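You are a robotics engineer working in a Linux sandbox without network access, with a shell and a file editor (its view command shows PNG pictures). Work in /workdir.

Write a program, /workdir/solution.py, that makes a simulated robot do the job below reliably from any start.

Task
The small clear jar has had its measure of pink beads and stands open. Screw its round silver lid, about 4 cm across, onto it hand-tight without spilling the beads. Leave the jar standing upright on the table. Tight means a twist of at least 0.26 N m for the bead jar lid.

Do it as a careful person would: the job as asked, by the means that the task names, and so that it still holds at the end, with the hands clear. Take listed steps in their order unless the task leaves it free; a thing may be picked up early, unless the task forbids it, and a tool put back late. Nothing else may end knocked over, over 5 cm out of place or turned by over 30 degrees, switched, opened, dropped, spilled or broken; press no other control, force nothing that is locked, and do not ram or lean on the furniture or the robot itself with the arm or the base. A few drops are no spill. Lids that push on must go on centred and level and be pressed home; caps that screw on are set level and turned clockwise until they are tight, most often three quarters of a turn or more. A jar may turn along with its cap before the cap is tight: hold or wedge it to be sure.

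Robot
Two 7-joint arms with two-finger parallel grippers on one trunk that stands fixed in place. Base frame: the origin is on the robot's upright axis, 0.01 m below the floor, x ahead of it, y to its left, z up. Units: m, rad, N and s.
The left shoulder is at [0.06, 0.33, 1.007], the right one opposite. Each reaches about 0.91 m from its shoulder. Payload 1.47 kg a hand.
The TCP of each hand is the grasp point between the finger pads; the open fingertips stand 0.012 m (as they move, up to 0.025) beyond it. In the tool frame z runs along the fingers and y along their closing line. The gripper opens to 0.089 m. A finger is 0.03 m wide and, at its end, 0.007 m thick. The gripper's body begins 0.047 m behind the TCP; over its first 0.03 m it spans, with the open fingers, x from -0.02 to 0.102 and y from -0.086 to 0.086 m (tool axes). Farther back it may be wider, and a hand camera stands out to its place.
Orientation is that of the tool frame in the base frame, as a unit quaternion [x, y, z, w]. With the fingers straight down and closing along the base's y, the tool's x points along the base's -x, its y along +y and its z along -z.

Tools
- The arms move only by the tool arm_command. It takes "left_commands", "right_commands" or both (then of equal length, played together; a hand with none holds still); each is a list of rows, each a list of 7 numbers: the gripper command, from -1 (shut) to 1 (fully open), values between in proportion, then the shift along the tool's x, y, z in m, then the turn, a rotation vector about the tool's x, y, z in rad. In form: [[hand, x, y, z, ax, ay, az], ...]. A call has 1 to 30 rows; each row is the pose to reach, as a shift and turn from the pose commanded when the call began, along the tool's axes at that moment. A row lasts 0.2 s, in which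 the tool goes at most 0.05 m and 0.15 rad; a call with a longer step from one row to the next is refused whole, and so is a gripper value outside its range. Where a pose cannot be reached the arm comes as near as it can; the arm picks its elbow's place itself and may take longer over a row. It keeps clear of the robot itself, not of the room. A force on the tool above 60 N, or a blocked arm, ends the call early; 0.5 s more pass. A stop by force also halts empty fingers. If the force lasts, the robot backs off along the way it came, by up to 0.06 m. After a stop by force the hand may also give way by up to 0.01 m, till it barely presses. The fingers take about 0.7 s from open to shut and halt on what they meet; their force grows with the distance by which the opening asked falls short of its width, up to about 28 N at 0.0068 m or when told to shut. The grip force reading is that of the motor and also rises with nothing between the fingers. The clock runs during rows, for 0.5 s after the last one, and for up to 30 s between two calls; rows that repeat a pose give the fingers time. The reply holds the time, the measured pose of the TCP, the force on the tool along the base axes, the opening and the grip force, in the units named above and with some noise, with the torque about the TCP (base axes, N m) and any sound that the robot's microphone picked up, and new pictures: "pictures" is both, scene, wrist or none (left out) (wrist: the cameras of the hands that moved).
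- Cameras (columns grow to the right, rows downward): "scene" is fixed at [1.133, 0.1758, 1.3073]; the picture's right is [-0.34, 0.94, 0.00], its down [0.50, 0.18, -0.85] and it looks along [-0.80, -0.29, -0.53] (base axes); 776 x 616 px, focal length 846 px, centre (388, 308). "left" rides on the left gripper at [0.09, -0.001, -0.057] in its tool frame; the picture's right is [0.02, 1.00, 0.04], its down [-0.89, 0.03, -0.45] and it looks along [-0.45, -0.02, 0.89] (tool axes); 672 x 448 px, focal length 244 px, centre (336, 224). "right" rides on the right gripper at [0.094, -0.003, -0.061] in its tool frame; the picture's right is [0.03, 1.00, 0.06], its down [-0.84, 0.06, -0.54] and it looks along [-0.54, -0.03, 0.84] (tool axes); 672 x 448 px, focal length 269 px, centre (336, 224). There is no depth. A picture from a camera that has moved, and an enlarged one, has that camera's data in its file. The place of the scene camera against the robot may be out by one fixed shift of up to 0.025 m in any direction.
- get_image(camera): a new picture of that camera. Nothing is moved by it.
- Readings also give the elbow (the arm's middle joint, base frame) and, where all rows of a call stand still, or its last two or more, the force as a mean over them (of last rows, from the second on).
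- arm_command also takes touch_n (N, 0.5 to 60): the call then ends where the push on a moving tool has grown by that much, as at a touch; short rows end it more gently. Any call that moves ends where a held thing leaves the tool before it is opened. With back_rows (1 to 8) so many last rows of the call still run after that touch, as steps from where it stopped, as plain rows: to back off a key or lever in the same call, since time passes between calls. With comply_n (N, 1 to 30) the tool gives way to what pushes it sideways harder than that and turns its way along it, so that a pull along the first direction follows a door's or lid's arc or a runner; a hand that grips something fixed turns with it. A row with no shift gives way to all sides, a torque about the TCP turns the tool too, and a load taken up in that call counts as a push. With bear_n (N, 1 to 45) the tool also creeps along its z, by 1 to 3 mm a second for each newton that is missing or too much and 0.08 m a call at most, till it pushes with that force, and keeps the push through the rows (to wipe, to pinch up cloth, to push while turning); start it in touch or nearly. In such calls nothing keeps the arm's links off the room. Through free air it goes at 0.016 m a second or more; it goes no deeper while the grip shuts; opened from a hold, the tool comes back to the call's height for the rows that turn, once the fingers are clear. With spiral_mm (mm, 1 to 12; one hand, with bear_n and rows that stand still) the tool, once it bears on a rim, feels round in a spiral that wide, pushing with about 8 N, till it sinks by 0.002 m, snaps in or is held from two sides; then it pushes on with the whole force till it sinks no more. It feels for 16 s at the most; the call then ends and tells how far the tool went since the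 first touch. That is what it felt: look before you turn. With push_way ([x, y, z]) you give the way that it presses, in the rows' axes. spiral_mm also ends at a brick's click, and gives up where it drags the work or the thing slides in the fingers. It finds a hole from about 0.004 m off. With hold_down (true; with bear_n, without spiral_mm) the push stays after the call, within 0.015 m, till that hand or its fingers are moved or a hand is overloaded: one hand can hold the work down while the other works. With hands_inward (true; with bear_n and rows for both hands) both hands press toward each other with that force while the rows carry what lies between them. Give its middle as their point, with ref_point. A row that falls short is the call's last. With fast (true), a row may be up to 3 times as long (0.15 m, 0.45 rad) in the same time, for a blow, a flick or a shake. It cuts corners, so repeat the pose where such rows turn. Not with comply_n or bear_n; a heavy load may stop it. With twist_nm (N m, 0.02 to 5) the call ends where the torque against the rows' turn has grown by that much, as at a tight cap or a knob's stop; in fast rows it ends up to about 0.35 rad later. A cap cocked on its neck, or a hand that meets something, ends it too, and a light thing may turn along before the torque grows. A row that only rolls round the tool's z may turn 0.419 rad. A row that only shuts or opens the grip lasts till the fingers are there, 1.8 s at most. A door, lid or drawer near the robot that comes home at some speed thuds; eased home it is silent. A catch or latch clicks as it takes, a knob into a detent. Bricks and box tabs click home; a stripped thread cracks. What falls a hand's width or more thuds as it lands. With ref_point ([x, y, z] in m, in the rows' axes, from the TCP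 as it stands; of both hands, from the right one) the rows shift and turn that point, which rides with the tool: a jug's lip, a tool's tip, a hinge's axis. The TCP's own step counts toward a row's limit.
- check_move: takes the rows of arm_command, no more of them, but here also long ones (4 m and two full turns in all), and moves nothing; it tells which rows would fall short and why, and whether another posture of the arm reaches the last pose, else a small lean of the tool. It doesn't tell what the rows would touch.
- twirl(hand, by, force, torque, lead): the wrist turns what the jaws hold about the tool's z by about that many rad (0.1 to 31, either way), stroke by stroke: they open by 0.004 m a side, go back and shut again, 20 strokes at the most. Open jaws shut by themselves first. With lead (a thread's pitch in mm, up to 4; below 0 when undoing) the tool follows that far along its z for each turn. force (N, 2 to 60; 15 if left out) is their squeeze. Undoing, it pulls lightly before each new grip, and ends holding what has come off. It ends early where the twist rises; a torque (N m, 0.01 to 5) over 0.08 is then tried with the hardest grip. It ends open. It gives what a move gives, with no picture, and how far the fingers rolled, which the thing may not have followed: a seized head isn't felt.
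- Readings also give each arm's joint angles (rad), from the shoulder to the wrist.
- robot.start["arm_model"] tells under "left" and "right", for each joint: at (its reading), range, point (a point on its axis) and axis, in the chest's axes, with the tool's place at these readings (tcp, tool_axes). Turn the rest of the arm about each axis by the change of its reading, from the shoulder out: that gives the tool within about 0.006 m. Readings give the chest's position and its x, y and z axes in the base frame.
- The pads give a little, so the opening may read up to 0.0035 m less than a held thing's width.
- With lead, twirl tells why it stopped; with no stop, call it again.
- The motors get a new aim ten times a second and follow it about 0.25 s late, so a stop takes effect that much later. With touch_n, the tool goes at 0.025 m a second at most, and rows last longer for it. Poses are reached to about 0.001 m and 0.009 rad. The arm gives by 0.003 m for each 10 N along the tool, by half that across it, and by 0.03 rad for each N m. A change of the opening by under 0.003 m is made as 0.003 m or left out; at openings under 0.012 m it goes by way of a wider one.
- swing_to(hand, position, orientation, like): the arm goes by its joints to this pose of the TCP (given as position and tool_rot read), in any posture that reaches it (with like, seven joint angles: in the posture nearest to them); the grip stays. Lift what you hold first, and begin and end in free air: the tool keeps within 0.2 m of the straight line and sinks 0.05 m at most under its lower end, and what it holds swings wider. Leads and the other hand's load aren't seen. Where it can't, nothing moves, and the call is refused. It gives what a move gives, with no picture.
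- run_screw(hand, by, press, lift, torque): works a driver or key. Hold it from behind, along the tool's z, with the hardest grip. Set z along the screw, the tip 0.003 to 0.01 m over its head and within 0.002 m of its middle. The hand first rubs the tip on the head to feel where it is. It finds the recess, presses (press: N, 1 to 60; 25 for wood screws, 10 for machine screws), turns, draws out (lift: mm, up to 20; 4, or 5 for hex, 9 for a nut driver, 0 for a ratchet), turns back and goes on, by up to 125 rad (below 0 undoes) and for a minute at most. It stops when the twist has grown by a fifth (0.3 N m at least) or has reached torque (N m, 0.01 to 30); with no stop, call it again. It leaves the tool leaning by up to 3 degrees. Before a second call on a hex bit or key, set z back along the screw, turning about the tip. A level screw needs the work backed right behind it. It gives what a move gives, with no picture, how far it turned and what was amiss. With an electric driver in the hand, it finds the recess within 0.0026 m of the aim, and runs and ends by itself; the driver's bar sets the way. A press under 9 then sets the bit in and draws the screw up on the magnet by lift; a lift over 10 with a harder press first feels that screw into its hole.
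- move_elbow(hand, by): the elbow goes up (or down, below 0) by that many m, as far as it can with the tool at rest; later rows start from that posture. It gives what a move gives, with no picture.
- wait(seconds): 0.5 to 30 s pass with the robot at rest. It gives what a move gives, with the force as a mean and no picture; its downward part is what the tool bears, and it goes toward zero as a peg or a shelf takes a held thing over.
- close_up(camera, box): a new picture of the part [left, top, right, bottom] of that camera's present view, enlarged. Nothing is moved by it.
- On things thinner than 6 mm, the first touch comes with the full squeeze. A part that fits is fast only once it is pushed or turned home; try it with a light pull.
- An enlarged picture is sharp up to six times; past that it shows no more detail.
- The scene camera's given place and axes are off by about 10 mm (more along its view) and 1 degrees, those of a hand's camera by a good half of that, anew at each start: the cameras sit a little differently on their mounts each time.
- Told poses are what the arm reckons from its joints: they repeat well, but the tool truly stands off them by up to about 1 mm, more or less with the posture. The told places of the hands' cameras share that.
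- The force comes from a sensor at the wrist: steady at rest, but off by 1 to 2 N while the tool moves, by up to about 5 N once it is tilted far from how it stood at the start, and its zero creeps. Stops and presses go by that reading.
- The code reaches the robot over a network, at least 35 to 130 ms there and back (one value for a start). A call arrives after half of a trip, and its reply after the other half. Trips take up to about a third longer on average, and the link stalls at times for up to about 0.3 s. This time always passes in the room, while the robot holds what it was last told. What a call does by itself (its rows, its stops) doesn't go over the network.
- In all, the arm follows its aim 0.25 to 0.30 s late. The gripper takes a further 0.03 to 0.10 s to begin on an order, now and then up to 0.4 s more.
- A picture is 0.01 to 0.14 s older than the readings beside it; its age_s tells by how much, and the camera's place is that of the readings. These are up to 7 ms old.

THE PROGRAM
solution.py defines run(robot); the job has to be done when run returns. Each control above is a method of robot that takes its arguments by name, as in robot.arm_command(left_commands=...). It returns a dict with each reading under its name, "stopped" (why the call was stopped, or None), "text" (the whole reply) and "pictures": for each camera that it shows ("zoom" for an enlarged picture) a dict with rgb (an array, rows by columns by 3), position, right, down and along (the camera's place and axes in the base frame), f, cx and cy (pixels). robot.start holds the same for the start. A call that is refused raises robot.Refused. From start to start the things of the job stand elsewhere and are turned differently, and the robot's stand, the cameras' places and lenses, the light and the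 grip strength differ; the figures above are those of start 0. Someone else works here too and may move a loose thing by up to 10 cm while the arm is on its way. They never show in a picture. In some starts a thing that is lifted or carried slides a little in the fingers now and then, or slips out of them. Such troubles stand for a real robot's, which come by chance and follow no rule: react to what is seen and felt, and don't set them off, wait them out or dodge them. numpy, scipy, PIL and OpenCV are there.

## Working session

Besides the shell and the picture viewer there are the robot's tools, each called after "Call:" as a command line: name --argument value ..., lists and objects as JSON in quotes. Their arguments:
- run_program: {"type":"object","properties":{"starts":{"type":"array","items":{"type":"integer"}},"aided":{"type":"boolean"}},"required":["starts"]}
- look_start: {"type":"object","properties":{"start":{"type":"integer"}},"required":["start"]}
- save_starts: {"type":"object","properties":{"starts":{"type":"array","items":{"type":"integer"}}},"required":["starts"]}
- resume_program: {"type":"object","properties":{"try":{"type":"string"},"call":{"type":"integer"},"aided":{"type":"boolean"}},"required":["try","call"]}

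Start 0 reads:
time: 0.0
left_position: [0.4402, 0.1425, 1.0517]
left_tool_rot: [0.0, 1.0, 0.0, 0.0]
left_force: [0.0, 0.0, 0.0]
left_wrist_torque: [0.0, 0.0, 0.0]
left_finger_gap: 0.0888
left_finger_force: 0.2
left_joint angles: [0.838, -0.201, -0.344, 1.998, -0.07, 1.333, -2.625]
left_elbow: [0.0658, 0.3491, 1.3042]
right_position: [0.4278, -0.1765, 1.0591]
right_tool_rot: [0.0, 1.0, 0.001, 0.0]
right_force: [0.0, 0.0, 0.0]
right_wrist_torque: [0.0, 0.0, 0.0]
right_finger_gap: 0.0888
right_finger_force: 0.0
right_joint angles: [1.147, -0.353, -0.634, 2.054, -0.209, 1.379, -2.557]
right_elbow: [0.0631, -0.3991, 1.2969]
chest position: [-0.0001, 0.0002, 1.0069]
chest axes: [[1.0, -0.0001, 0.0], [0.0001, 1.0, 0.0], [0.0, 0.0, 1.0]]
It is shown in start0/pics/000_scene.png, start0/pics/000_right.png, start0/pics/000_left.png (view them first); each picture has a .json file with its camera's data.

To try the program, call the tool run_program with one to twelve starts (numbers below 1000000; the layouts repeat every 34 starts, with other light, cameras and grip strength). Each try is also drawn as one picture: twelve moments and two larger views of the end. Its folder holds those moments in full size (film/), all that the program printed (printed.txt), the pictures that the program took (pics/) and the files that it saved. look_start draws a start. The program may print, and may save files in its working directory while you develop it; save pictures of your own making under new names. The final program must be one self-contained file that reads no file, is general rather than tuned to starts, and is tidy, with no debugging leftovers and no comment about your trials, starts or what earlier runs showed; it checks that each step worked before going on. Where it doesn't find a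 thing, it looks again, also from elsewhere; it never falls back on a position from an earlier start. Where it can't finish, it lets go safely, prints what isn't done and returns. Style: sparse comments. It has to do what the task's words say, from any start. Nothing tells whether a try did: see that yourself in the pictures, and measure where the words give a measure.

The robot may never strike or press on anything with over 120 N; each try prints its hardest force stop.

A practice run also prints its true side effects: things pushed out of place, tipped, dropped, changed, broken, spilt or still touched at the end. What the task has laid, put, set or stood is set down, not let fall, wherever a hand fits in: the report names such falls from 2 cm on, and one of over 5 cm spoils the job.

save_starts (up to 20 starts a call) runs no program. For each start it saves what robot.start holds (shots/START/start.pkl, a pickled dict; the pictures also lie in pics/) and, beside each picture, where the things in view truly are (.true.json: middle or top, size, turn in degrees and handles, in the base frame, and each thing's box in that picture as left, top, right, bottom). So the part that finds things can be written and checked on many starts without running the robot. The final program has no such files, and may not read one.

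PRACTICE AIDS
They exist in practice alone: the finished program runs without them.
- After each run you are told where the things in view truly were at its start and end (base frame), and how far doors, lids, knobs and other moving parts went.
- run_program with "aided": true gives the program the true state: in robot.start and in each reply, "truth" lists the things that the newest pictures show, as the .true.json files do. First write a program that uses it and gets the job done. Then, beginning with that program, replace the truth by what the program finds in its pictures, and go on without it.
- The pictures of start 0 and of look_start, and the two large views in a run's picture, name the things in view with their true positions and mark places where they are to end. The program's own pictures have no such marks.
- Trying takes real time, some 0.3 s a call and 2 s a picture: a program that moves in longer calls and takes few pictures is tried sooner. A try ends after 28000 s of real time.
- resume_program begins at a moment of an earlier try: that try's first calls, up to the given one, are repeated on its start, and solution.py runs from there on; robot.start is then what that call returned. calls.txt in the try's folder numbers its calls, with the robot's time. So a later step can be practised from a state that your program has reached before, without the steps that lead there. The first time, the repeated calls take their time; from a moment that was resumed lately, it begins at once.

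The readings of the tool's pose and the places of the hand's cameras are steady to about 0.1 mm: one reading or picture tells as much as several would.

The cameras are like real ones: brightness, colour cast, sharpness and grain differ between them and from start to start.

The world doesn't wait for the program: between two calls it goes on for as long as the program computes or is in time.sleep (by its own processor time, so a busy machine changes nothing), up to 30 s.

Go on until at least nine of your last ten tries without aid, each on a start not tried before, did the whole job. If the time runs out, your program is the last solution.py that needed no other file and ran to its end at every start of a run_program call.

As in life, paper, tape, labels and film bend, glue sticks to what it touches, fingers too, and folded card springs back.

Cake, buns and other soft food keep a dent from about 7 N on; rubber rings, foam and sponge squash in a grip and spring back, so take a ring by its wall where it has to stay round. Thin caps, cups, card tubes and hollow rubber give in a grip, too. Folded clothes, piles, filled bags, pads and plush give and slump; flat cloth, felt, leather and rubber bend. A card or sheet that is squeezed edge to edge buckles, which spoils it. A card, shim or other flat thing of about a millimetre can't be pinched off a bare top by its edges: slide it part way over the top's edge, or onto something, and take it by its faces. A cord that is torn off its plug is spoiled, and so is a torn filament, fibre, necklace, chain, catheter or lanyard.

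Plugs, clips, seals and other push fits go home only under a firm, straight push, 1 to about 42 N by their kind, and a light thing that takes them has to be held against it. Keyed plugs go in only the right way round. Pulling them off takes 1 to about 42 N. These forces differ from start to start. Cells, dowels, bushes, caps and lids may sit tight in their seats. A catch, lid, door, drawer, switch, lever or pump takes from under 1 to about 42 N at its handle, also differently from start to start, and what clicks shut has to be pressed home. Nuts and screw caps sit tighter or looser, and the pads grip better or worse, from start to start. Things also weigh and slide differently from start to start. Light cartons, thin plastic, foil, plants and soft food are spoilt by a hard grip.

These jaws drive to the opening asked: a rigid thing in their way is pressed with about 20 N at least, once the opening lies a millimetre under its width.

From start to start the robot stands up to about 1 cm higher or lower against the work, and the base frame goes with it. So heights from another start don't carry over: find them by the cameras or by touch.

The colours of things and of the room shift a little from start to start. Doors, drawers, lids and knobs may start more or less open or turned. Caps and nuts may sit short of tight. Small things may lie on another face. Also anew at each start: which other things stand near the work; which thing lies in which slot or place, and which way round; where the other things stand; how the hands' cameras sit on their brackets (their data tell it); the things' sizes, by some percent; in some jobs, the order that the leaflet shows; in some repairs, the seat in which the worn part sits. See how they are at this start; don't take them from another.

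```bash
cd /workdir; ls -laR . | head -50; cat start0/pics/*.json; nproc; python3 -V
```

```text
.:
total 16
drwxr-xr-x  4 agent agent 4096 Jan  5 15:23 .
drwxr-xr-x 22 root  root  4096 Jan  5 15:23 ..
drwxr-xr-x  2 agent agent 4096 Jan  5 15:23 pics
drwxr-xr-x  3 agent agent 4096 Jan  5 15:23 start0

./pics:
total 8
drwxr-xr-x 2 agent agent 4096 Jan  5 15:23 .
drwxr-xr-x 4 agent agent 4096 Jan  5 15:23 ..

./start0:
total 12
drwxr-xr-x 3 agent agent 4096 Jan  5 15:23 .
drwxr-xr-x 4 agent agent 4096 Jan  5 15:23 ..
drwxr-xr-x 2 agent agent 4096 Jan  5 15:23 pics

./start0/pics:
total 1416
drwxr-xr-x 2 agent agent   4096 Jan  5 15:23 .
drwxr-xr-x 3 agent agent   4096 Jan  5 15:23 ..
-rw-r--r-- 1 agent agent    198 Jan  1  1970 000_left.json
-rw-r--r-- 1 agent agent 394874 Jan  1  1970 000_left.png
-rw-r--r-- 1 agent agent    199 Jan  1  1970 000_right.json
-rw-r--r-- 1 agent agent 437096 Jan  1  1970 000_right.png
-rw-r--r-- 1 agent agent    197 Jan  1  1970 000_scene.json
-rw-r--r-- 1 agent agent 591582 Jan  1  1970 000_scene.png
{"position": [0.3497, 0.1423, 1.109], "right": [-0.017, 0.9992, -0.0362], "down": [0.8937, 0.0315, 0.4475], "along": [0.4483, -0.0247, -0.8936], "f": 243.6, "cx": 336.0, "cy": 224.0, "age_s": 0.025}{"position": [0.3337, -0.1803, 1.1209], "right": [-0.0329, 0.9979, -0.0572], "down": [0.8399, 0.0587, 0.5396], "along": [0.5418, -0.0303, -0.84], "f": 269.0, "cx": 336.0, "cy": 224.0, "age_s": 0.032}{"position": [1.133, 0.1758, 1.3073], "right": [-0.3371, 0.9415, 0.0], "down": [0.5006, 0.1793, -0.8469], "along": [-0.7973, -0.2855, -0.5318], "f": 846.2, "cx": 388.0, "cy": 308.0, "age_s": 0.053}2
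Python 3.13.15
```

View /workdir/start0/pics/000_scene.png

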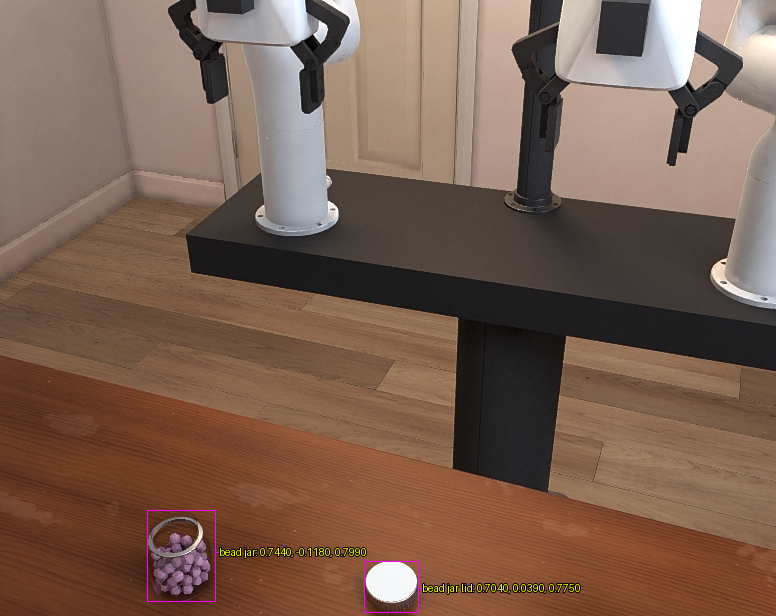

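View /workdir/start0/pics/000_right.png

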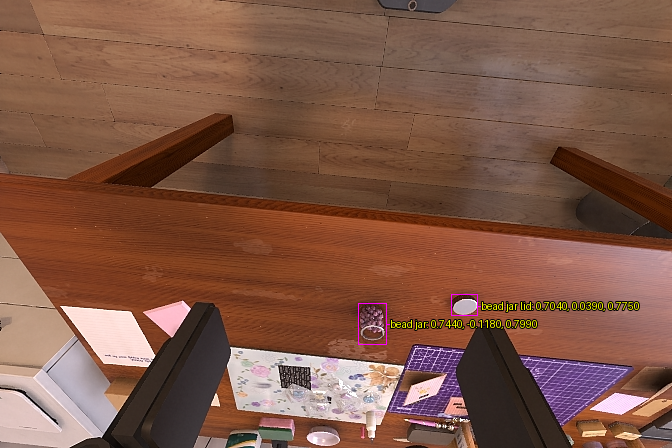

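View /workdir/start0/pics/000_left.png

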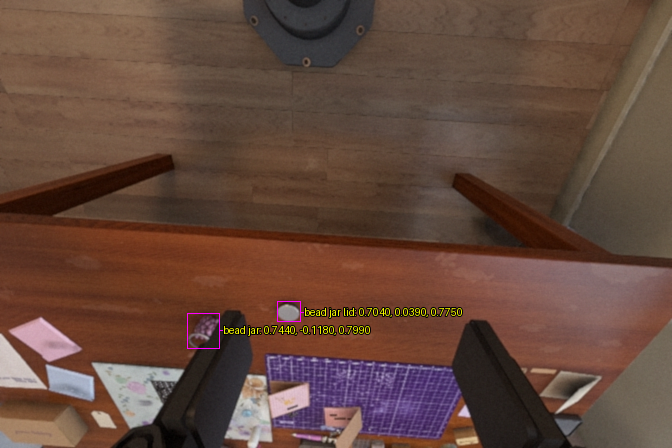

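Call:
save_starts --starts '[0,1,2,3,4,5,6,7,8,9,10,11,12,13,14,15,16,17,18,19]'

```text
shots/0: start.pkl, pics/000_scene.true.json, pics/000_right.true.json, pics/000_left.true.json
shots/1: start.pkl, pics/000_scene.true.json, pics/000_right.true.json, pics/000_left.true.json
shots/2: start.pkl, pics/000_scene.true.json, pics/000_right.true.json, pics/000_left.true.json
shots/3: start.pkl, pics/000_scene.true.json, pics/000_right.true.json, pics/000_left.true.json
shots/4: start.pkl, pics/000_scene.true.json, pics/000_right.true.json, pics/000_left.true.json
shots/5: start.pkl, pics/000_scene.true.json, pics/000_right.true.json, pics/000_left.true.json
shots/6: start.pkl, pics/000_scene.true.json, pics/000_right.true.json, pics/000_left.true.json
shots/7: start.pkl, pics/000_scene.true.json, pics/000_right.true.json, pics/000_left.true.json
shots/8: start.pkl, pics/000_scene.true.json, pics/000_right.true.json, pics/000_left.true.json
shots/9: start.pkl, pics/000_scene.true.json, pics/000_right.true.json, pics/000_left.true.json
shots/10: start.pkl, pics/000_scene.true.json, pics/000_right.true.json, pics/000_left.true.json
shots/11: start.pkl, pics/000_scene.true.json, pics/000_right.true.json, pics/000_left.true.json
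shots/12: start.pkl, pics/000_scene.true.json, pics/000_right.true.json, pics/000_left.true.json
shots/13: start.pkl, pics/000_scene.true.json, pics/000_right.true.json, pics/000_left.true.json
shots/14: start.pkl, pics/000_scene.true.json, pics/000_right.true.json, pics/000_left.true.json
shots/15: start.pkl, pics/000_scene.true.json, pics/000_right.true.json, pics/000_left.true.json
shots/16: start.pkl, pics/000_scene.true.json, pics/000_right.true.json, pics/000_left.true.json
shots/17: start.pkl, pics/000_scene.true.json, pics/000_right.true.json, pics/000_left.true.json
shots/18: start.pkl, pics/000_scene.true.json, pics/000_right.true.json, pics/000_left.true.json
shots/19: start.pkl, pics/000_scene.true.json, pics/000_right.true.json, pics/000_left.true.json
```

```bash
cd /workdir; ls shots/0 shots/0/pics; cat shots/0/pics/*.true.json; python3 -c "
import pickle
s=pickle.load(open('shots/0/start.pkl','rb'))
for k,v in s.items():
    if k=='pictures':
        for c,p in v.items(): print(c,{a:(b if a!='rgb' else (b.shape,b.dtype)) for a,b in p.items()})
    else: print(k,':',v)
"
```

```text
shots/0:
pics
start.pkl

shots/0/pics:
000_left.json
000_left.png
000_left.true.json
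000_right.json
000_right.png
000_right.true.json
000_scene.json
000_scene.png
000_scene.true.json
{"time_s": 0.0, "things": [{"name": "bead jar", "centre": [0.744, -0.118, 0.799], "size": [0.048, 0.048, 0.058], "yaw": 7.0, "tilt": 0, "foot_top_z": [0.77, 0.828], "box": [187, 313, 219, 348]}, {"name": "bead jar lid", "centre": [0.704, 0.039, 0.775], "size": [0.04, 0.04, 0.011], "yaw": -92.0, "tilt": 0, "foot_top_z": [0.77, 0.781], "box": [277, 301, 300, 321]}]}{"time_s": 0.0, "things": [{"name": "bead jar", "centre": [0.744, -0.118, 0.799], "size": [0.048, 0.048, 0.058], "yaw": 7.0, "tilt": 0, "foot_top_z": [0.77, 0.828], "box": [358, 303, 386, 344]}, {"name": "bead jar lid", "centre": [0.704, 0.039, 0.775], "size": [0.04, 0.04, 0.011], "yaw": -92.0, "tilt": 0, "foot_top_z": [0.77, 0.781], "box": [451, 294, 477, 315]}]}{"time_s": 0.0, "things": [{"name": "bead jar", "centre": [0.744, -0.118, 0.799], "size": [0.048, 0.048, 0.058], "yaw": 7.0, "tilt": 0, "foot_top_z": [0.77, 0.828], "box": [147, 510, 215, 601]}, {"name": "bead jar lid", "centre": [0.704, 0.039, 0.775], "size": [0.04, 0.04, 0.011], "yaw": -92.0, "tilt": 0, "foot_top_z": [0.77, 0.781], "box": [364, 561, 418, 612]}]}stopped : None
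text : time: 0.0
left_position: [0.4402, 0.1425, 1.0517]
left_tool_rot: [0.0, 1.0, 0.0, 0.0]
left_force: [0.0, 0.0, 0.0]
left_wrist_torque: [0.0, 0.0, 0.0]
left_finger_gap: 0.0888
left_finger_force: 0.2
left_joint angles: [0.838, -0.201, -0.344, 1.998, -0.07, 1.333, -2.625]
left_elbow: [0.0658, 0.3491, 1.3042]
right_position: [0.4278, -0.1765, 1.0591]
right_tool_rot: [0.0, 1.0, 0.001, 0.0]
right_force: [0.0, 0.0, 0.0]
right_wrist_torque: [0.0, 0.0, 0.0]
right_finger_gap: 0.0888
right_finger_force: 0.0
right_joint angles: [1.147, -0.353, -0.634, 2.054, -0.209, 1.379, -2.557]
right_elbow: [0.0631, -0.3991, 1.2969]
chest position: [-0.0001, 0.0002, 1.0069]
chest axes: [[1.0, -0.0001, 0.0], [0.0001, 1.0, 0.0], [0.0, 0.0, 1.0]]
time : 0.0
left_position : [0.4402, 0.1425, 1.0517]
left_tool_rot : [0.0, 1.0, 0.0, 0.0]
left_force : [0.0, 0.0, 0.0]
left_wrist_torque : [0.0, 0.0, 0.0]
left_finger_gap : 0.0888
left_finger_force : 0.2
left_joint angles : [0.838, -0.201, -0.344, 1.998, -0.07, 1.333, -2.625]
left_elbow : [0.0658, 0.3491, 1.3042]
right_position : [0.4278, -0.1765, 1.0591]
right_tool_rot : [0.0, 1.0, 0.001, 0.0]
right_force : [0.0, 0.0, 0.0]
right_wrist_torque : [0.0, 0.0, 0.0]
right_finger_gap : 0.0888
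right_finger_force : 0.0
right_joint angles : [1.147, -0.353, -0.634, 2.054, -0.209, 1.379, -2.557]
right_elbow : [0.0631, -0.3991, 1.2969]
chest position : [-0.0001, 0.0002, 1.0069]
chest axes : [[1.0, -0.0001, 0.0], [0.0001, 1.0, 0.0], [0.0, 0.0, 1.0]]
scene {'position': array([1.133 , 0.1758, 1.3073]), 'right': array([-0.3371,  0.9415,  0.    ]), 'down': array([ 0.5006,  0.1793, -0.8469]), 'along': array([-0.7973, -0.2855, -0.5318]), 'f': 846.2, 'cx': 388.0, 'cy': 308.0, 'age_s': 0.053, 'rgb': ((616, 776, 3), dtype('uint8'))}
right {'position': array([ 0.3337, -0.1803,  1.1209]), 'right': array([-0.0329,  0.9979, -0.0572]), 'down': array([0.8399, 0.0587, 0.5396]), 'along': array([ 0.5418, -0.0303, -0.84  ]), 'f': 269.0, 'cx': 336.0, 'cy': 224.0, 'age_s': 0.032, 'rgb': ((448, 672, 3), dtype('uint8'))}
left {'position': array([0.3497, 0.1423, 1.109 ]), 'right': array([-0.017 ,  0.9992, -0.0362]), 'down': array([0.8937, 0.0315, 0.4475]), 'along': array([ 0.4483, -0.0247, -0.8936]), 'f': 243.6, 'cx': 336.0, 'cy': 224.0, 'age_s': 0.025, 'rgb': ((448, 672, 3), dtype('uint8'))}
arm_model : {'left': {'at': [0.83811, -0.20071, -0.34296, 1.9984, -0.06912, 1.33343, -2.62428], 'range': [[-3.05433, 3.05433], [-2.02458, 2.05949], [-3.05433, 3.05433], [-0.05236, 3.15905], [-3.05433, 3.05433], [-1.65806, 3.10669], [-3.05433, 3.05433]], 'point': [[0.06, 0.33, 0.0], [0.06, 0.33, 0.0], [0.0209, 0.3734, 0.2871], [0.0665, 0.3492, 0.297], [0.3742, 0.1801, 0.2914], [0.3742, 0.1801, 0.2914], [0.4402, 0.1425, 0.1944]], 'axis': [[0.0, 0.0, -1.0], [0.7433, 0.6689, 0.0], [0.1333, -0.1482, -0.9799], [0.4796, 0.8749, -0.067], [-0.8445, 0.4809, 0.2357], [0.4949, 0.869, 0.0], [0.0005, -0.0003, 1.0]], 'slides': [False, False, False, False, False, False, False], 'tcp': [0.4401, 0.1426, 0.0446], 'tool_axes':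 [[-1.0, 0.0004, 0.0005], [0.0004, 1.0, 0.0003], [-0.0005, 0.0003, -1.0]]}, 'right': {'at': [1.14703, -0.35256, -0.63321, 2.05513, -0.20909, 1.37811, -2.55656], 'range': [[-3.05433, 3.05433], [-2.02458, 2.05949], [-3.05433, 3.05433], [-0.05236, 3.15905], [-3.05433, 3.05433], [-1.65806, 3.10669], [-3.05433, 3.05433]], 'point': [[0.06, -0.33, 0.0], [0.06, -0.33, 0.0], [0.0184, -0.4222, 0.275], [0.063, -0.3988, 0.2896], [0.3644, -0.2188, 0.2987], [0.3644, -0.2188, 0.2987], [0.4278, -0.1768, 0.2018]], 'axis': [[0.0, 0.0, 1.0], [-0.9116, 0.4112, 0.0], [-0.142, -0.3148, 0.9385], [-0.5065, 0.8377, 0.2043], [0.8187, 0.5416, -0.1906], [-0.5516, 0.8341, 0.0006], [0.0004, 0.001, -1.0]], 'slides': [False, False, False, False, False, False, False], 'tcp': [0.4279, -0.1766, 0.052], 'tool_axes': [[-1.0, 0.0007, -0.0004], [0.0007, 1.0, 0.001], [0.0004, 0.001, -1.0]]}}
```

Call:
save_starts --starts '[20,21,22,23,24,25,26,27,28,29,30,31,32,33,34,35,36,37,38,39]'

```text
shots/20: start.pkl, pics/000_scene.true.json, pics/000_right.true.json, pics/000_left.true.json
shots/21: start.pkl, pics/000_scene.true.json, pics/000_right.true.json, pics/000_left.true.json
shots/22: start.pkl, pics/000_scene.true.json, pics/000_right.true.json, pics/000_left.true.json
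shots/23: start.pkl, pics/000_scene.true.json, pics/000_right.true.json, pics/000_left.true.json
shots/24: start.pkl, pics/000_scene.true.json, pics/000_right.true.json, pics/000_left.true.json
shots/25: start.pkl, pics/000_scene.true.json, pics/000_right.true.json, pics/000_left.true.json
shots/26: start.pkl, pics/000_scene.true.json, pics/000_right.true.json, pics/000_left.true.json
shots/27: start.pkl, pics/000_scene.true.json, pics/000_right.true.json, pics/000_left.true.json
shots/28: start.pkl, pics/000_scene.true.json, pics/000_right.true.json, pics/000_left.true.json
shots/29: start.pkl, pics/000_scene.true.json, pics/000_right.true.json, pics/000_left.true.json
shots/30: start.pkl, pics/000_scene.true.json, pics/000_right.true.json, pics/000_left.true.json
shots/31: start.pkl, pics/000_scene.true.json, pics/000_right.true.json, pics/000_left.true.json
shots/32: start.pkl, pics/000_scene.true.json, pics/000_right.true.json, pics/000_left.true.json
shots/33: start.pkl, pics/000_scene.true.json, pics/000_right.true.json, pics/000_left.true.json
shots/34: start.pkl, pics/000_scene.true.json, pics/000_right.true.json, pics/000_left.true.json
shots/35: start.pkl, pics/000_scene.true.json, pics/000_right.true.json, pics/000_left.true.json
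shots/36: start.pkl, pics/000_scene.true.json, pics/000_right.true.json, pics/000_left.true.json
shots/37: start.pkl, pics/000_scene.true.json, pics/000_right.true.json, pics/000_left.true.json
shots/38: start.pkl, pics/000_scene.true.json, pics/000_right.true.json, pics/000_left.true.json
shots/39: start.pkl, pics/000_scene.true.json, pics/000_right.true.json, pics/000_left.true.json
```

```bash
cd /workdir; mkdir -p dev; cat > dev/ls.py <<'E'
import pickle,json,glob,os,numpy as np
for i in sorted(int(x) for x in os.listdir('shots')):
    s=pickle.load(open(f'shots/{i}/start.pkl','rb'))
    th={}
    for c in ['scene','left','right']:
        for t in json.load(open(f'shots/{i}/pics/000_{c}.true.json'))['things']:
            th.setdefault(t['name'],[t,''])[1]+=c[0]
    print(i,s['left_position'],s['right_position'],s['chest position'],s['pictures']['scene']['position'],s['pictures']['scene']['f'])
    for n,(t,c) in th.items(): print('     ',n,t['centre'],t['size'],t['yaw'],t['tilt'],t['foot_top_z'],c)
E
python3 dev/ls.py
```

```text
0 [0.4402, 0.1425, 1.0517] [0.4278, -0.1765, 1.0591] [-0.0001, 0.0002, 1.0069] [1.133  0.1758 1.3073] 846.2
      bead jar [0.744, -0.118, 0.799] [0.048, 0.048, 0.058] 7.0 0 [0.77, 0.828] slr
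      bead jar lid [0.704, 0.039, 0.775] [0.04, 0.04, 0.011] -92.0 0 [0.77, 0.781] slr
1 [0.4291, 0.1735, 1.0362] [0.4135, -0.2075, 1.0575] [-0.0001, -0.0001, 1.007] [0.8521 0.373  1.3607] 846.2
      bead jar [0.599, 0.019, 0.787] [0.048, 0.048, 0.058] 83.0 0 [0.758, 0.816] slr
      bead jar lid [0.708, 0.002, 0.764] [0.04, 0.04, 0.011] -92.0 0 [0.758, 0.769] slr
2 [0.4535, 0.0906, 1.0214] [0.3701, -0.2784, 1.0994] [-0.0002, 0.0, 1.007] [ 1.1633 -0.138   1.422 ] 799.3
      bead jar [0.768, -0.332, 0.786] [0.048, 0.048, 0.058] -96.0 0 [0.757, 0.815] slr
      bead jar lid [0.671, 0.021, 0.763] [0.04, 0.04, 0.011] -92.0 0 [0.757, 0.768] slr
3 [0.3707, 0.2774, 1.0923] [0.4583, -0.0648, 1.0114] [0.0, -0.0001, 1.007] [0.9337 0.5168 1.2624] 846.2
      bead jar [0.594, 0.084, 0.789] [0.048, 0.048, 0.058] -154.0 0 [0.76, 0.818] slr
      bead jar lid [0.67, 0.138, 0.766] [0.04, 0.04, 0.011] -84.0 0 [0.76, 0.771] slr
4 [0.4347, 0.1583, 1.0349] [0.3946, -0.2418, 1.0975] [-0.0001, -0.0001, 1.0071] [ 0.833  -0.5517  1.3942] 846.2
      bead jar [0.723, -0.099, 0.792] [0.048, 0.048, 0.058] 88.0 0 [0.763, 0.821] slr
      bead jar lid [0.679, 0.037, 0.769] [0.04, 0.04, 0.011] -94.0 0 [0.763, 0.774] slr
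5 [0.3717, 0.1233, 1.086] [0.443, -0.2982, 1.0147] [-0.0, -0.0001, 1.0071] [0.9124 0.3964 1.3257] 777.4
      bead jar [0.622, -0.18, 0.798] [0.048, 0.048, 0.058] 168.0 0 [0.769, 0.827] slr
6 [0.3721, 0.1228, 1.0855] [0.4138, -0.2077, 1.0437] [-0.0001, -0.0001, 1.0068] [1.1391 0.0769 1.3017] 846.2
      bead jar [0.71, -0.124, 0.797] [0.048, 0.048, 0.058] -78.0 0 [0.768, 0.826] slr
      bead jar lid [0.7, -0.009, 0.773] [0.04, 0.04, 0.011] -91.0 0 [0.768, 0.779] slr
7 [0.4471, 0.1182, 1.0354] [0.4379, -0.2406, 1.0503] [-0.0, 0.0, 1.007] [ 0.9801 -0.058   1.3168] 846.2
      bead jar [0.571, -0.07, 0.779] [0.048, 0.048, 0.058] -54.0 0 [0.75, 0.808] slr
      bead jar lid [0.637, 0.015, 0.756] [0.04, 0.04, 0.011] -89.0 0 [0.75, 0.761] slr
8 [0.3777, 0.1043, 1.0889] [0.466, -0.2182, 1.0438] [0.0002, -0.0001, 1.007] [0.9659 0.1539 1.4042] 846.2
      bead jar [0.626, -0.123, 0.797] [0.048, 0.048, 0.058] -18.0 0 [0.768, 0.826] slr
      bead jar lid [0.689, -0.006, 0.774] [0.04, 0.04, 0.011] -97.0 0 [0.768, 0.779] slr
9 [0.3711, 0.1253, 1.0769] [0.3969, -0.2378, 1.0927] [0.0002, -0.0, 1.0071] [ 0.6529 -0.4695  1.4591] 846.2
      bead jar [0.577, -0.022, 0.779] [0.048, 0.048, 0.058] 113.0 0 [0.75, 0.808] slr
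10 [0.4498, 0.1083, 1.0265] [0.3753, -0.2699, 1.0915] [-0.0002, -0.0, 1.0069] [ 1.012  -0.3747  1.378 ] 821.7
      bead jar [0.669, -0.247, 0.785] [0.048, 0.048, 0.058] -148.0 0 [0.756, 0.814] slr
      bead jar lid [0.693, 0.037, 0.762] [0.04, 0.04, 0.011] -92.0 0 [0.756, 0.767] slr
11 [0.3624, 0.1489, 1.0968] [0.3965, -0.2397, 1.0625] [-0.0001, 0.0, 1.007] [1.0106 0.0832 1.3688] 846.2
      bead jar [0.577, -0.131, 0.782] [0.048, 0.048, 0.058] 90.0 0 [0.753, 0.811] slr
      bead jar lid [0.648, 0.098, 0.758] [0.04, 0.04, 0.011] -83.0 0 [0.753, 0.764] slr
12 [0.441, 0.1408, 0.9933] [0.4449, -0.22, 1.0445] [0.0, -0.0001, 1.0072] [ 0.6848 -0.4505  1.4642] 846.2
      bead jar [0.764, -0.102, 0.784] [0.048, 0.048, 0.058] -105.0 0 [0.755, 0.813] slr
      bead jar lid [0.655, 0.082, 0.761] [0.04, 0.04, 0.011] -91.0 0 [0.755, 0.766] slr
13 [0.4018, 0.2303, 1.1038] [0.4477, -0.1191, 1.0064] [0.0001, 0.0, 1.0071] [0.8433 0.3679 1.5169] 846.2
      bead jar [0.726, 0.031, 0.789] [0.048, 0.048, 0.058] 161.0 0 [0.76, 0.818] slr
      bead jar lid [0.644, 0.085, 0.765] [0.04, 0.04, 0.011] -89.0 0 [0.76, 0.771] slr
14 [0.3812, 0.0896, 1.1039] [0.446, -0.2629, 1.0899] [-0.0002, 0.0001, 1.007] [0.7985 0.5714 1.696 ] 846.2
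      bead jar [0.595, -0.14, 0.792] [0.048, 0.048, 0.058] 8.0 0 [0.763, 0.821] slr
      bead jar lid [0.682, 0.081, 0.768] [0.04, 0.04, 0.011] -84.0 0 [0.763, 0.774] slr
15 [0.4337, 0.1613, 0.9975] [0.4124, -0.2976, 1.0837] [-0.0001, 0.0, 1.0071] [ 0.873  -0.5985  1.3717] 817.8
      bead jar [0.757, -0.204, 0.781] [0.048, 0.048, 0.058] -112.0 0 [0.752, 0.81] slr
      bead jar lid [0.719, 0.084, 0.758] [0.04, 0.04, 0.011] -89.0 0 [0.752, 0.763] slr
16 [0.4304, 0.1702, 1.0089] [0.421, -0.1915, 1.0129] [-0.0001, -0.0001, 1.0071] [ 0.6767 -0.5025  1.4028] 846.2
      bead jar [0.748, -0.091, 0.799] [0.048, 0.048, 0.058] 132.0 0 [0.77, 0.828] slr
      bead jar lid [0.715, 0.094, 0.775] [0.04, 0.04, 0.011] -86.0 0 [0.77, 0.781] slr
17 [0.4492, 0.1119, 1.0207] [0.3971, -0.2993, 1.1028] [-0.0, -0.0001, 1.0071] [ 0.7186 -0.6229  1.4135] 846.2
      bead jar [0.712, -0.215, 0.798] [0.048, 0.048, 0.058] 171.0 0 [0.769, 0.827] slr
      bead jar lid [0.642, -0.031, 0.774] [0.04, 0.04, 0.011] -96.0 0 [0.769, 0.78] slr
18 [0.4376, 0.1512, 1.0349] [0.5186, -0.2611, 1.0049] [-0.0002, 0.0002, 1.007] [0.9133 0.2358 1.4661] 838.2
      bead jar [0.695, -0.195, 0.788] [0.048, 0.048, 0.058] -42.0 0 [0.759, 0.817] slr
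      bead jar lid [0.725, 0.065, 0.764] [0.04, 0.04, 0.011] -88.0 0 [0.759, 0.77] slr
19 [0.4627, 0.0073, 1.0657] [0.3652, -0.429, 1.105] [0.0, -0.0001, 1.0071] [0.8618 0.3425 1.3211] 779.9
      bead jar [0.569, -0.388, 0.792] [0.048, 0.048, 0.058] -87.0 0 [0.763, 0.821] slr
      bead jar lid [0.727, -0.063, 0.768] [0.04, 0.04, 0.011] -95.0 0 [0.763, 0.774] slr
20 [0.3764, 0.1075, 1.0996] [0.46, -0.2288, 1.0198] [-0.0, -0.0001, 1.0068] [ 1.2401 -0.0282  1.826 ] 846.2
      bead jar [0.804, -0.078, 0.793] [0.048, 0.048, 0.058] -60.0 0 [0.764, 0.822] slr
21 [0.4493, 0.3872, 1.0213] [0.3891, -0.0443, 1.0614] [0.0, -0.0001, 1.007] [0.7906 0.5343 1.4748] 846.2
      bead jar [0.625, 0.172, 0.797] [0.048, 0.048, 0.058] 24.0 0 [0.768, 0.826] slr
      bead jar lid [0.639, 0.092, 0.774] [0.04, 0.04, 0.011] -83.0 0 [0.768, 0.779] slrTraceback (most recent call last):
  File "/workdir/dev/ls.py", line 9, in <module>
    for n,(t,c) in th.items(): print('     ',n,t['centre'],t['size'],t['yaw'],t['tilt'],t['foot_top_z'],c)
                                                           ~^^^^^^^^
KeyError: 'size'
```

```bash
cd /workdir; cat shots/22/pics/*.true.json; echo; cat shots/5/pics/*.true.json;  cat > dev/ls.py <<'E'
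import pickle,json,glob,os,numpy as np,sys
for i in sorted(int(x) for x in os.listdir('shots')):
    if i<int(sys.argv[1]): continue
    s=pickle.load(open(f'shots/{i}/start.pkl','rb'))
    th={}
    for c in ['scene','left','right']:
        for t in json.load(open(f'shots/{i}/pics/000_{c}.true.json'))['things']:
            th.setdefault(t['name'],[t,''])[1]+=c[0]
    print(i,s['left_position'],s['right_position'],s['pictures']['scene']['position'],[s['pictures'][c]['f'] for c in ['scene','left','right']])
    for n,(t,c) in th.items(): print('     ',n,[t.get(k) for k in ['centre','size','yaw','tilt','foot_top_z']],c)
E
python3 dev/ls.py 22
```

```text
{"time_s": 0.0, "things": [{"name": "bead jar", "centre": [0.715, -0.159, 0.784], "size": [0.048, 0.048, 0.058], "yaw": 98.0, "tilt": 0, "foot_top_z": [0.755, 0.813], "box": [174, 279, 210, 315]}, {"name": "bead jar lid", "centre": [0.663, 0.048, 0.761], "size": [0.04, 0.04, 0.011], "yaw": -86.0, "tilt": 0, "foot_top_z": [0.755, 0.766], "box": [288, 262, 311, 282]}]}{"time_s": 0.0, "things": [{"name": "bead jar", "centre": [0.715, -0.159, 0.784], "size": [0.048, 0.048, 0.058], "yaw": 98.0, "tilt": 0, "foot_top_z": [0.755, 0.813], "box": [378, 283, 407, 321]}, {"name": "bead jar lid", "centre": [0.663, 0.048, 0.761], "size": [0.04, 0.04, 0.011], "yaw": -86.0, "tilt": 0, "foot_top_z": [0.755, 0.766], "box": [490, 254, 516, 275]}]}{"time_s": 0.0, "things": [{"name": "bead jar", "centre": [0.715, -0.159, 0.784], "size": [0.048, 0.048, 0.058], "yaw": 98.0, "tilt": 0, "foot_top_z": [0.755, 0.813], "box": [173, 477, 232, 550]}, {"name": "bead jar lid", "centre": [0.663, 0.048, 0.761], "size": [0.04, 0.04, 0.011], "yaw": -86.0, "tilt": 0, "foot_top_z": [0.755, 0.766], "box": [412, 559, 460, 609]}]}
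{"time_s": 0.0, "things": [{"name": "bead jar", "centre": [0.622, -0.18, 0.798], "size": [0.048, 0.048, 0.058], "yaw": 168.0, "tilt": 0, "foot_top_z": [0.769, 0.827], "box": [147, 223, 185, 256]}]}{"time_s": 0.0, "things": [{"name": "bead jar", "centre": [0.622, -0.18, 0.798], "size": [0.048, 0.048, 0.058], "yaw": 168.0, "tilt": 0, "foot_top_z": [0.769, 0.827], "box": [411, 261, 451, 310]}]}{"time_s": 0.0, "things": [{"name": "bead jar", "centre": [0.622, -0.18, 0.798], "size": [0.048, 0.048, 0.058], "yaw": 168.0, "tilt": 0, "foot_top_z": [0.769, 0.827], "box": [185, 328, 234, 394]}]}22 [0.4432, 0.1336, 1.0499] [0.4422, -0.2594, 1.0586] [0.9728 0.1863 1.4482] [846.2, 247.4, 253.6]
      bead jar [[0.715, -0.159, 0.784], [0.048, 0.048, 0.058], 98.0, 0, [0.755, 0.813]] slr
      bead jar lid [[0.663, 0.048, 0.761], [0.04, 0.04, 0.011], -86.0, 0, [0.755, 0.766]] slr
23 [0.4633, -0.0036, 1.0478] [0.4588, -0.4072, 1.0731] [ 1.0216 -0.0739  1.3691] [812.5, 268.1, 225.6]
      bead jar [[0.546, -0.354, 0.78], [0.048, 0.048, 0.058], 124.0, 0, [0.751, 0.809]] slr
      bead jar lid [[0.682, -0.035, 0.756], [0.04, 0.04, 0.011], -96.0, 0, [0.751, 0.762]] slr
24 [0.462, 0.0289, 1.0484] [0.4338, -0.3877, 1.0041] [0.8426 0.329  1.4004] [846.2, 257.6, 274.7]
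      bead jar [[0.718, -0.277, 0.794], [0.048, 0.048, 0.058], 143.0, 0, [0.765, 0.823]] slr
      bead jar lid [[0.671, 0.017, 0.77], [0.04, 0.04, 0.011], -94.0, 0, [0.765, 0.776]] slr
25 [0.4627, 0.0214, 1.1066] [0.4174, -0.3335, 1.0463] [0.9873 0.2827 1.2922] [846.2, 249.1, 231.6]
      bead jar [[0.63, -0.292, 0.795], [0.048, 0.048, 0.058], -70.0, 0, [0.766, 0.824]] slr
      bead jar lid [[0.637, 0.028, 0.772], [0.04, 0.04, 0.011], -90.0, 0, [0.766, 0.777]] slr
26 [0.3817, 0.0861, 1.0838] [0.4005, -0.2321, 1.0588] [0.7075 0.4273 1.3988] [823.3, 274.1, 226.8]
      bead jar [[0.638, -0.191, 0.798], [0.048, 0.048, 0.058], -100.0, 0, [0.769, 0.827]] slr
      bead jar lid [[0.666, 0.093, 0.774], [0.04, 0.04, 0.011], -90.0, 0, [0.769, 0.78]] slr
27 [0.4241, 0.185, 1.0084] [0.3578, -0.1585, 1.1085] [0.8565 0.3765 1.4872] [846.2, 261.1, 239.8]
      bead jar [[0.717, -0.093, 0.796], [0.048, 0.048, 0.058], 106.0, 0, [0.767, 0.825]] slr
      bead jar lid [[0.674, 0.029, 0.772], [0.04, 0.04, 0.011], -89.0, 0, [0.767, 0.778]] slr
28 [0.4401, 0.1421, 1.0492] [0.4487, -0.2551, 1.069] [ 0.913  -0.3592  1.5032] [746.4, 221.5, 236.8]
      bead jar [[0.768, -0.101, 0.785], [0.048, 0.048, 0.058], 113.0, 0, [0.756, 0.814]] slr
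      bead jar lid [[0.679, 0.013, 0.762], [0.04, 0.04, 0.011], -92.0, 0, [0.756, 0.767]] slr
29 [0.4596, 0.0572, 0.9822] [0.4514, -0.4329, 1.0406] [ 0.0322 -0.5223  1.3177] [846.2, 243.7, 232.8]
      bead jar [[0.618, -0.303, 0.798], [0.048, 0.048, 0.058], -101.0, 0, [0.769, 0.827]] slr
      bead jar lid [[0.685, 0.071, 0.774], [0.04, 0.04, 0.011], -91.0, 0, [0.769, 0.78]] slr
30 [0.4506, 0.193, 1.0068] [0.3537, -0.1681, 1.1019] [ 1.0757 -0.2932  1.3177] [807.0, 222.8, 267.0]
      bead jar [[0.739, -0.06, 0.79], [0.048, 0.048, 0.058], 100.0, 0, [0.761, 0.819]] slr
      bead jar lid [[0.7, 0.16, 0.767], [0.04, 0.04, 0.011], -84.0, 0, [0.761, 0.772]] slr
31 [0.4202, 0.1936, 1.0319] [0.3546, -0.1667, 1.1023] [ 0.7974 -0.4092  1.3562] [846.2, 233.8, 275.9]
      bead jar [[0.544, 0.037, 0.789], [0.048, 0.048, 0.058], 58.0, 0, [0.76, 0.818]] slr
      bead jar lid [[0.645, -0.005, 0.765], [0.04, 0.04, 0.011], -95.0, 0, [0.76, 0.771]] slr
32 [0.4481, 0.1136, 1.045] [0.5361, -0.3292, 1.0098] [ 0.9667 -0.0576  1.4032] [846.2, 242.0, 263.8]
      bead jar [[0.601, -0.185, 0.786], [0.048, 0.048, 0.058], -169.0, 0, [0.757, 0.815]] slr
      bead jar lid [[0.638, -0.011, 0.762], [0.04, 0.04, 0.011], -93.0, 0, [0.757, 0.768]] slr
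      envelope [[0.745, -0.555, 0.758], [0.104, 0.104, 0.004], -110.0, 0, [0.757, 0.76]] slr
      word sticker [[0.873, -0.32, 0.763], [0.022, 0.012, 0.0], 177.0, 0, [0.762, 0.763]] ssssssssslllllllllrrrrrrrrr
      pink envelope flap [[0.778, -0.567, 0.763], None, None, None, None] slr
33 [0.4634, -0.009, 1.0726] [0.4155, -0.3347, 1.0159] [1.2655 0.4684 1.496 ] [846.2, 274.4, 238.6]
      bead jar [[0.654, -0.373, 0.799], [0.048, 0.048, 0.058], -61.0, 0, [0.77, 0.828]] slr
      bead jar lid [[0.65, 0.019, 0.775], [0.04, 0.04, 0.011], -94.0, 0, [0.77, 0.781]] slr
34 [0.3819, 0.0872, 1.0885] [0.3987, -0.2345, 1.075] [ 1.0783 -0.4186  1.3012] [813.9, 227.8, 276.9]
      bead jar [[0.744, -0.118, 0.799], [0.048, 0.048, 0.058], 7.0, 0, [0.77, 0.828]] slr
      bead jar lid [[0.704, 0.039, 0.775], [0.04, 0.04, 0.011], -92.0, 0, [0.77, 0.781]] slr
35 [0.3633, 0.1458, 1.0806] [0.3686, -0.132, 1.0985] [0.8326 0.3662 1.4184] [843.0, 251.3, 272.9]
      bead jar [[0.599, 0.019, 0.787], [0.048, 0.048, 0.058], 83.0, 0, [0.758, 0.816]] slr
36 [0.3899, 0.037, 1.0909] [0.3824, -0.2613, 1.0666] [1.0401 0.2749 1.3813] [804.6, 250.7, 224.2]
      bead jar [[0.768, -0.332, 0.786], [0.048, 0.048, 0.058], -96.0, 0, [0.757, 0.815]] slr
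      bead jar lid [[0.671, 0.021, 0.763], [0.04, 0.04, 0.011], -92.0, 0, [0.757, 0.768]] slr
37 [0.4701, 0.2528, 1.0061] [0.4577, -0.0674, 1.0243] [0.8531 0.3185 1.4144] [811.0, 256.3, 252.6]
      bead jar [[0.594, 0.084, 0.789], [0.048, 0.048, 0.058], -154.0, 0, [0.76, 0.818]] slr
      bead jar lid [[0.67, 0.138, 0.766], [0.04, 0.04, 0.011], -84.0, 0, [0.76, 0.771]] slr
38 [0.3784, 0.1, 1.0822] [0.4855, -0.3087, 1.0386] [ 0.9689 -0.408   1.4571] [804.9, 248.8, 240.5]
      bead jar [[0.723, -0.099, 0.792], [0.048, 0.048, 0.058], 88.0, 0, [0.763, 0.821]] slr
      envelope [[0.763, -0.503, 0.765], [0.104, 0.104, 0.004], -133.0, 0, [0.763, 0.767]] slr
      bead jar lid [[0.679, 0.037, 0.769], [0.04, 0.04, 0.011], -94.0, 0, [0.763, 0.774]] slr
39 [0.4541, 0.0888, 1.0247] [0.4155, -0.2048, 1.082] [ 0.7146 -0.545   1.333 ] [846.2, 250.3, 219.1]
      bead jar [[0.622, -0.18, 0.798], [0.048, 0.048, 0.058], 168.0, 0, [0.769, 0.827]] slr
      bead jar lid [[0.706, 0.128, 0.775], [0.04, 0.04, 0.011], -87.0, 0, [0.769, 0.78]] slr
```

```bash
cd /workdir; cat > dev/mont.py <<'E'
import pickle,json,sys,numpy as np,cv2
from PIL import Image
def mont(ids,cam,out,cols=4,sc=0.6):
    ims=[]
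    for i in ids:
        s=pickle.load(open(f'shots/{i}/start.pkl','rb'))
        im=s['pictures'][cam]['rgb'].copy()
        im=cv2.resize(im,None,fx=sc,fy=sc,interpolation=cv2.INTER_AREA)
        cv2.putText(im,str(i),(5,22),0,0.8,(0,255,0),2)
        ims.append(im)
    h=max(i.shape[0] for i in ims);w=max(i.shape[1] for i in ims)
    rows=(len(ims)+cols-1)//cols
    M=np.zeros((rows*h,cols*w,3),np.uint8)
    for k,im in enumerate(ims):
        M[k//cols*h:k//cols*h+im.shape[0],k%cols*w:k%cols*w+im.shape[1]]=im
    Image.fromarray(M).save(out)
mont(range(0,12),'scene','dev/m0.png')
mont(range(12,24),'scene','dev/m1.png')
mont(range(24,36),'scene','dev/m2.png')
mont(range(0,12),'right','dev/r0.png',3,0.9)
E
python3 dev/mont.py
```

```text
(no output)
```

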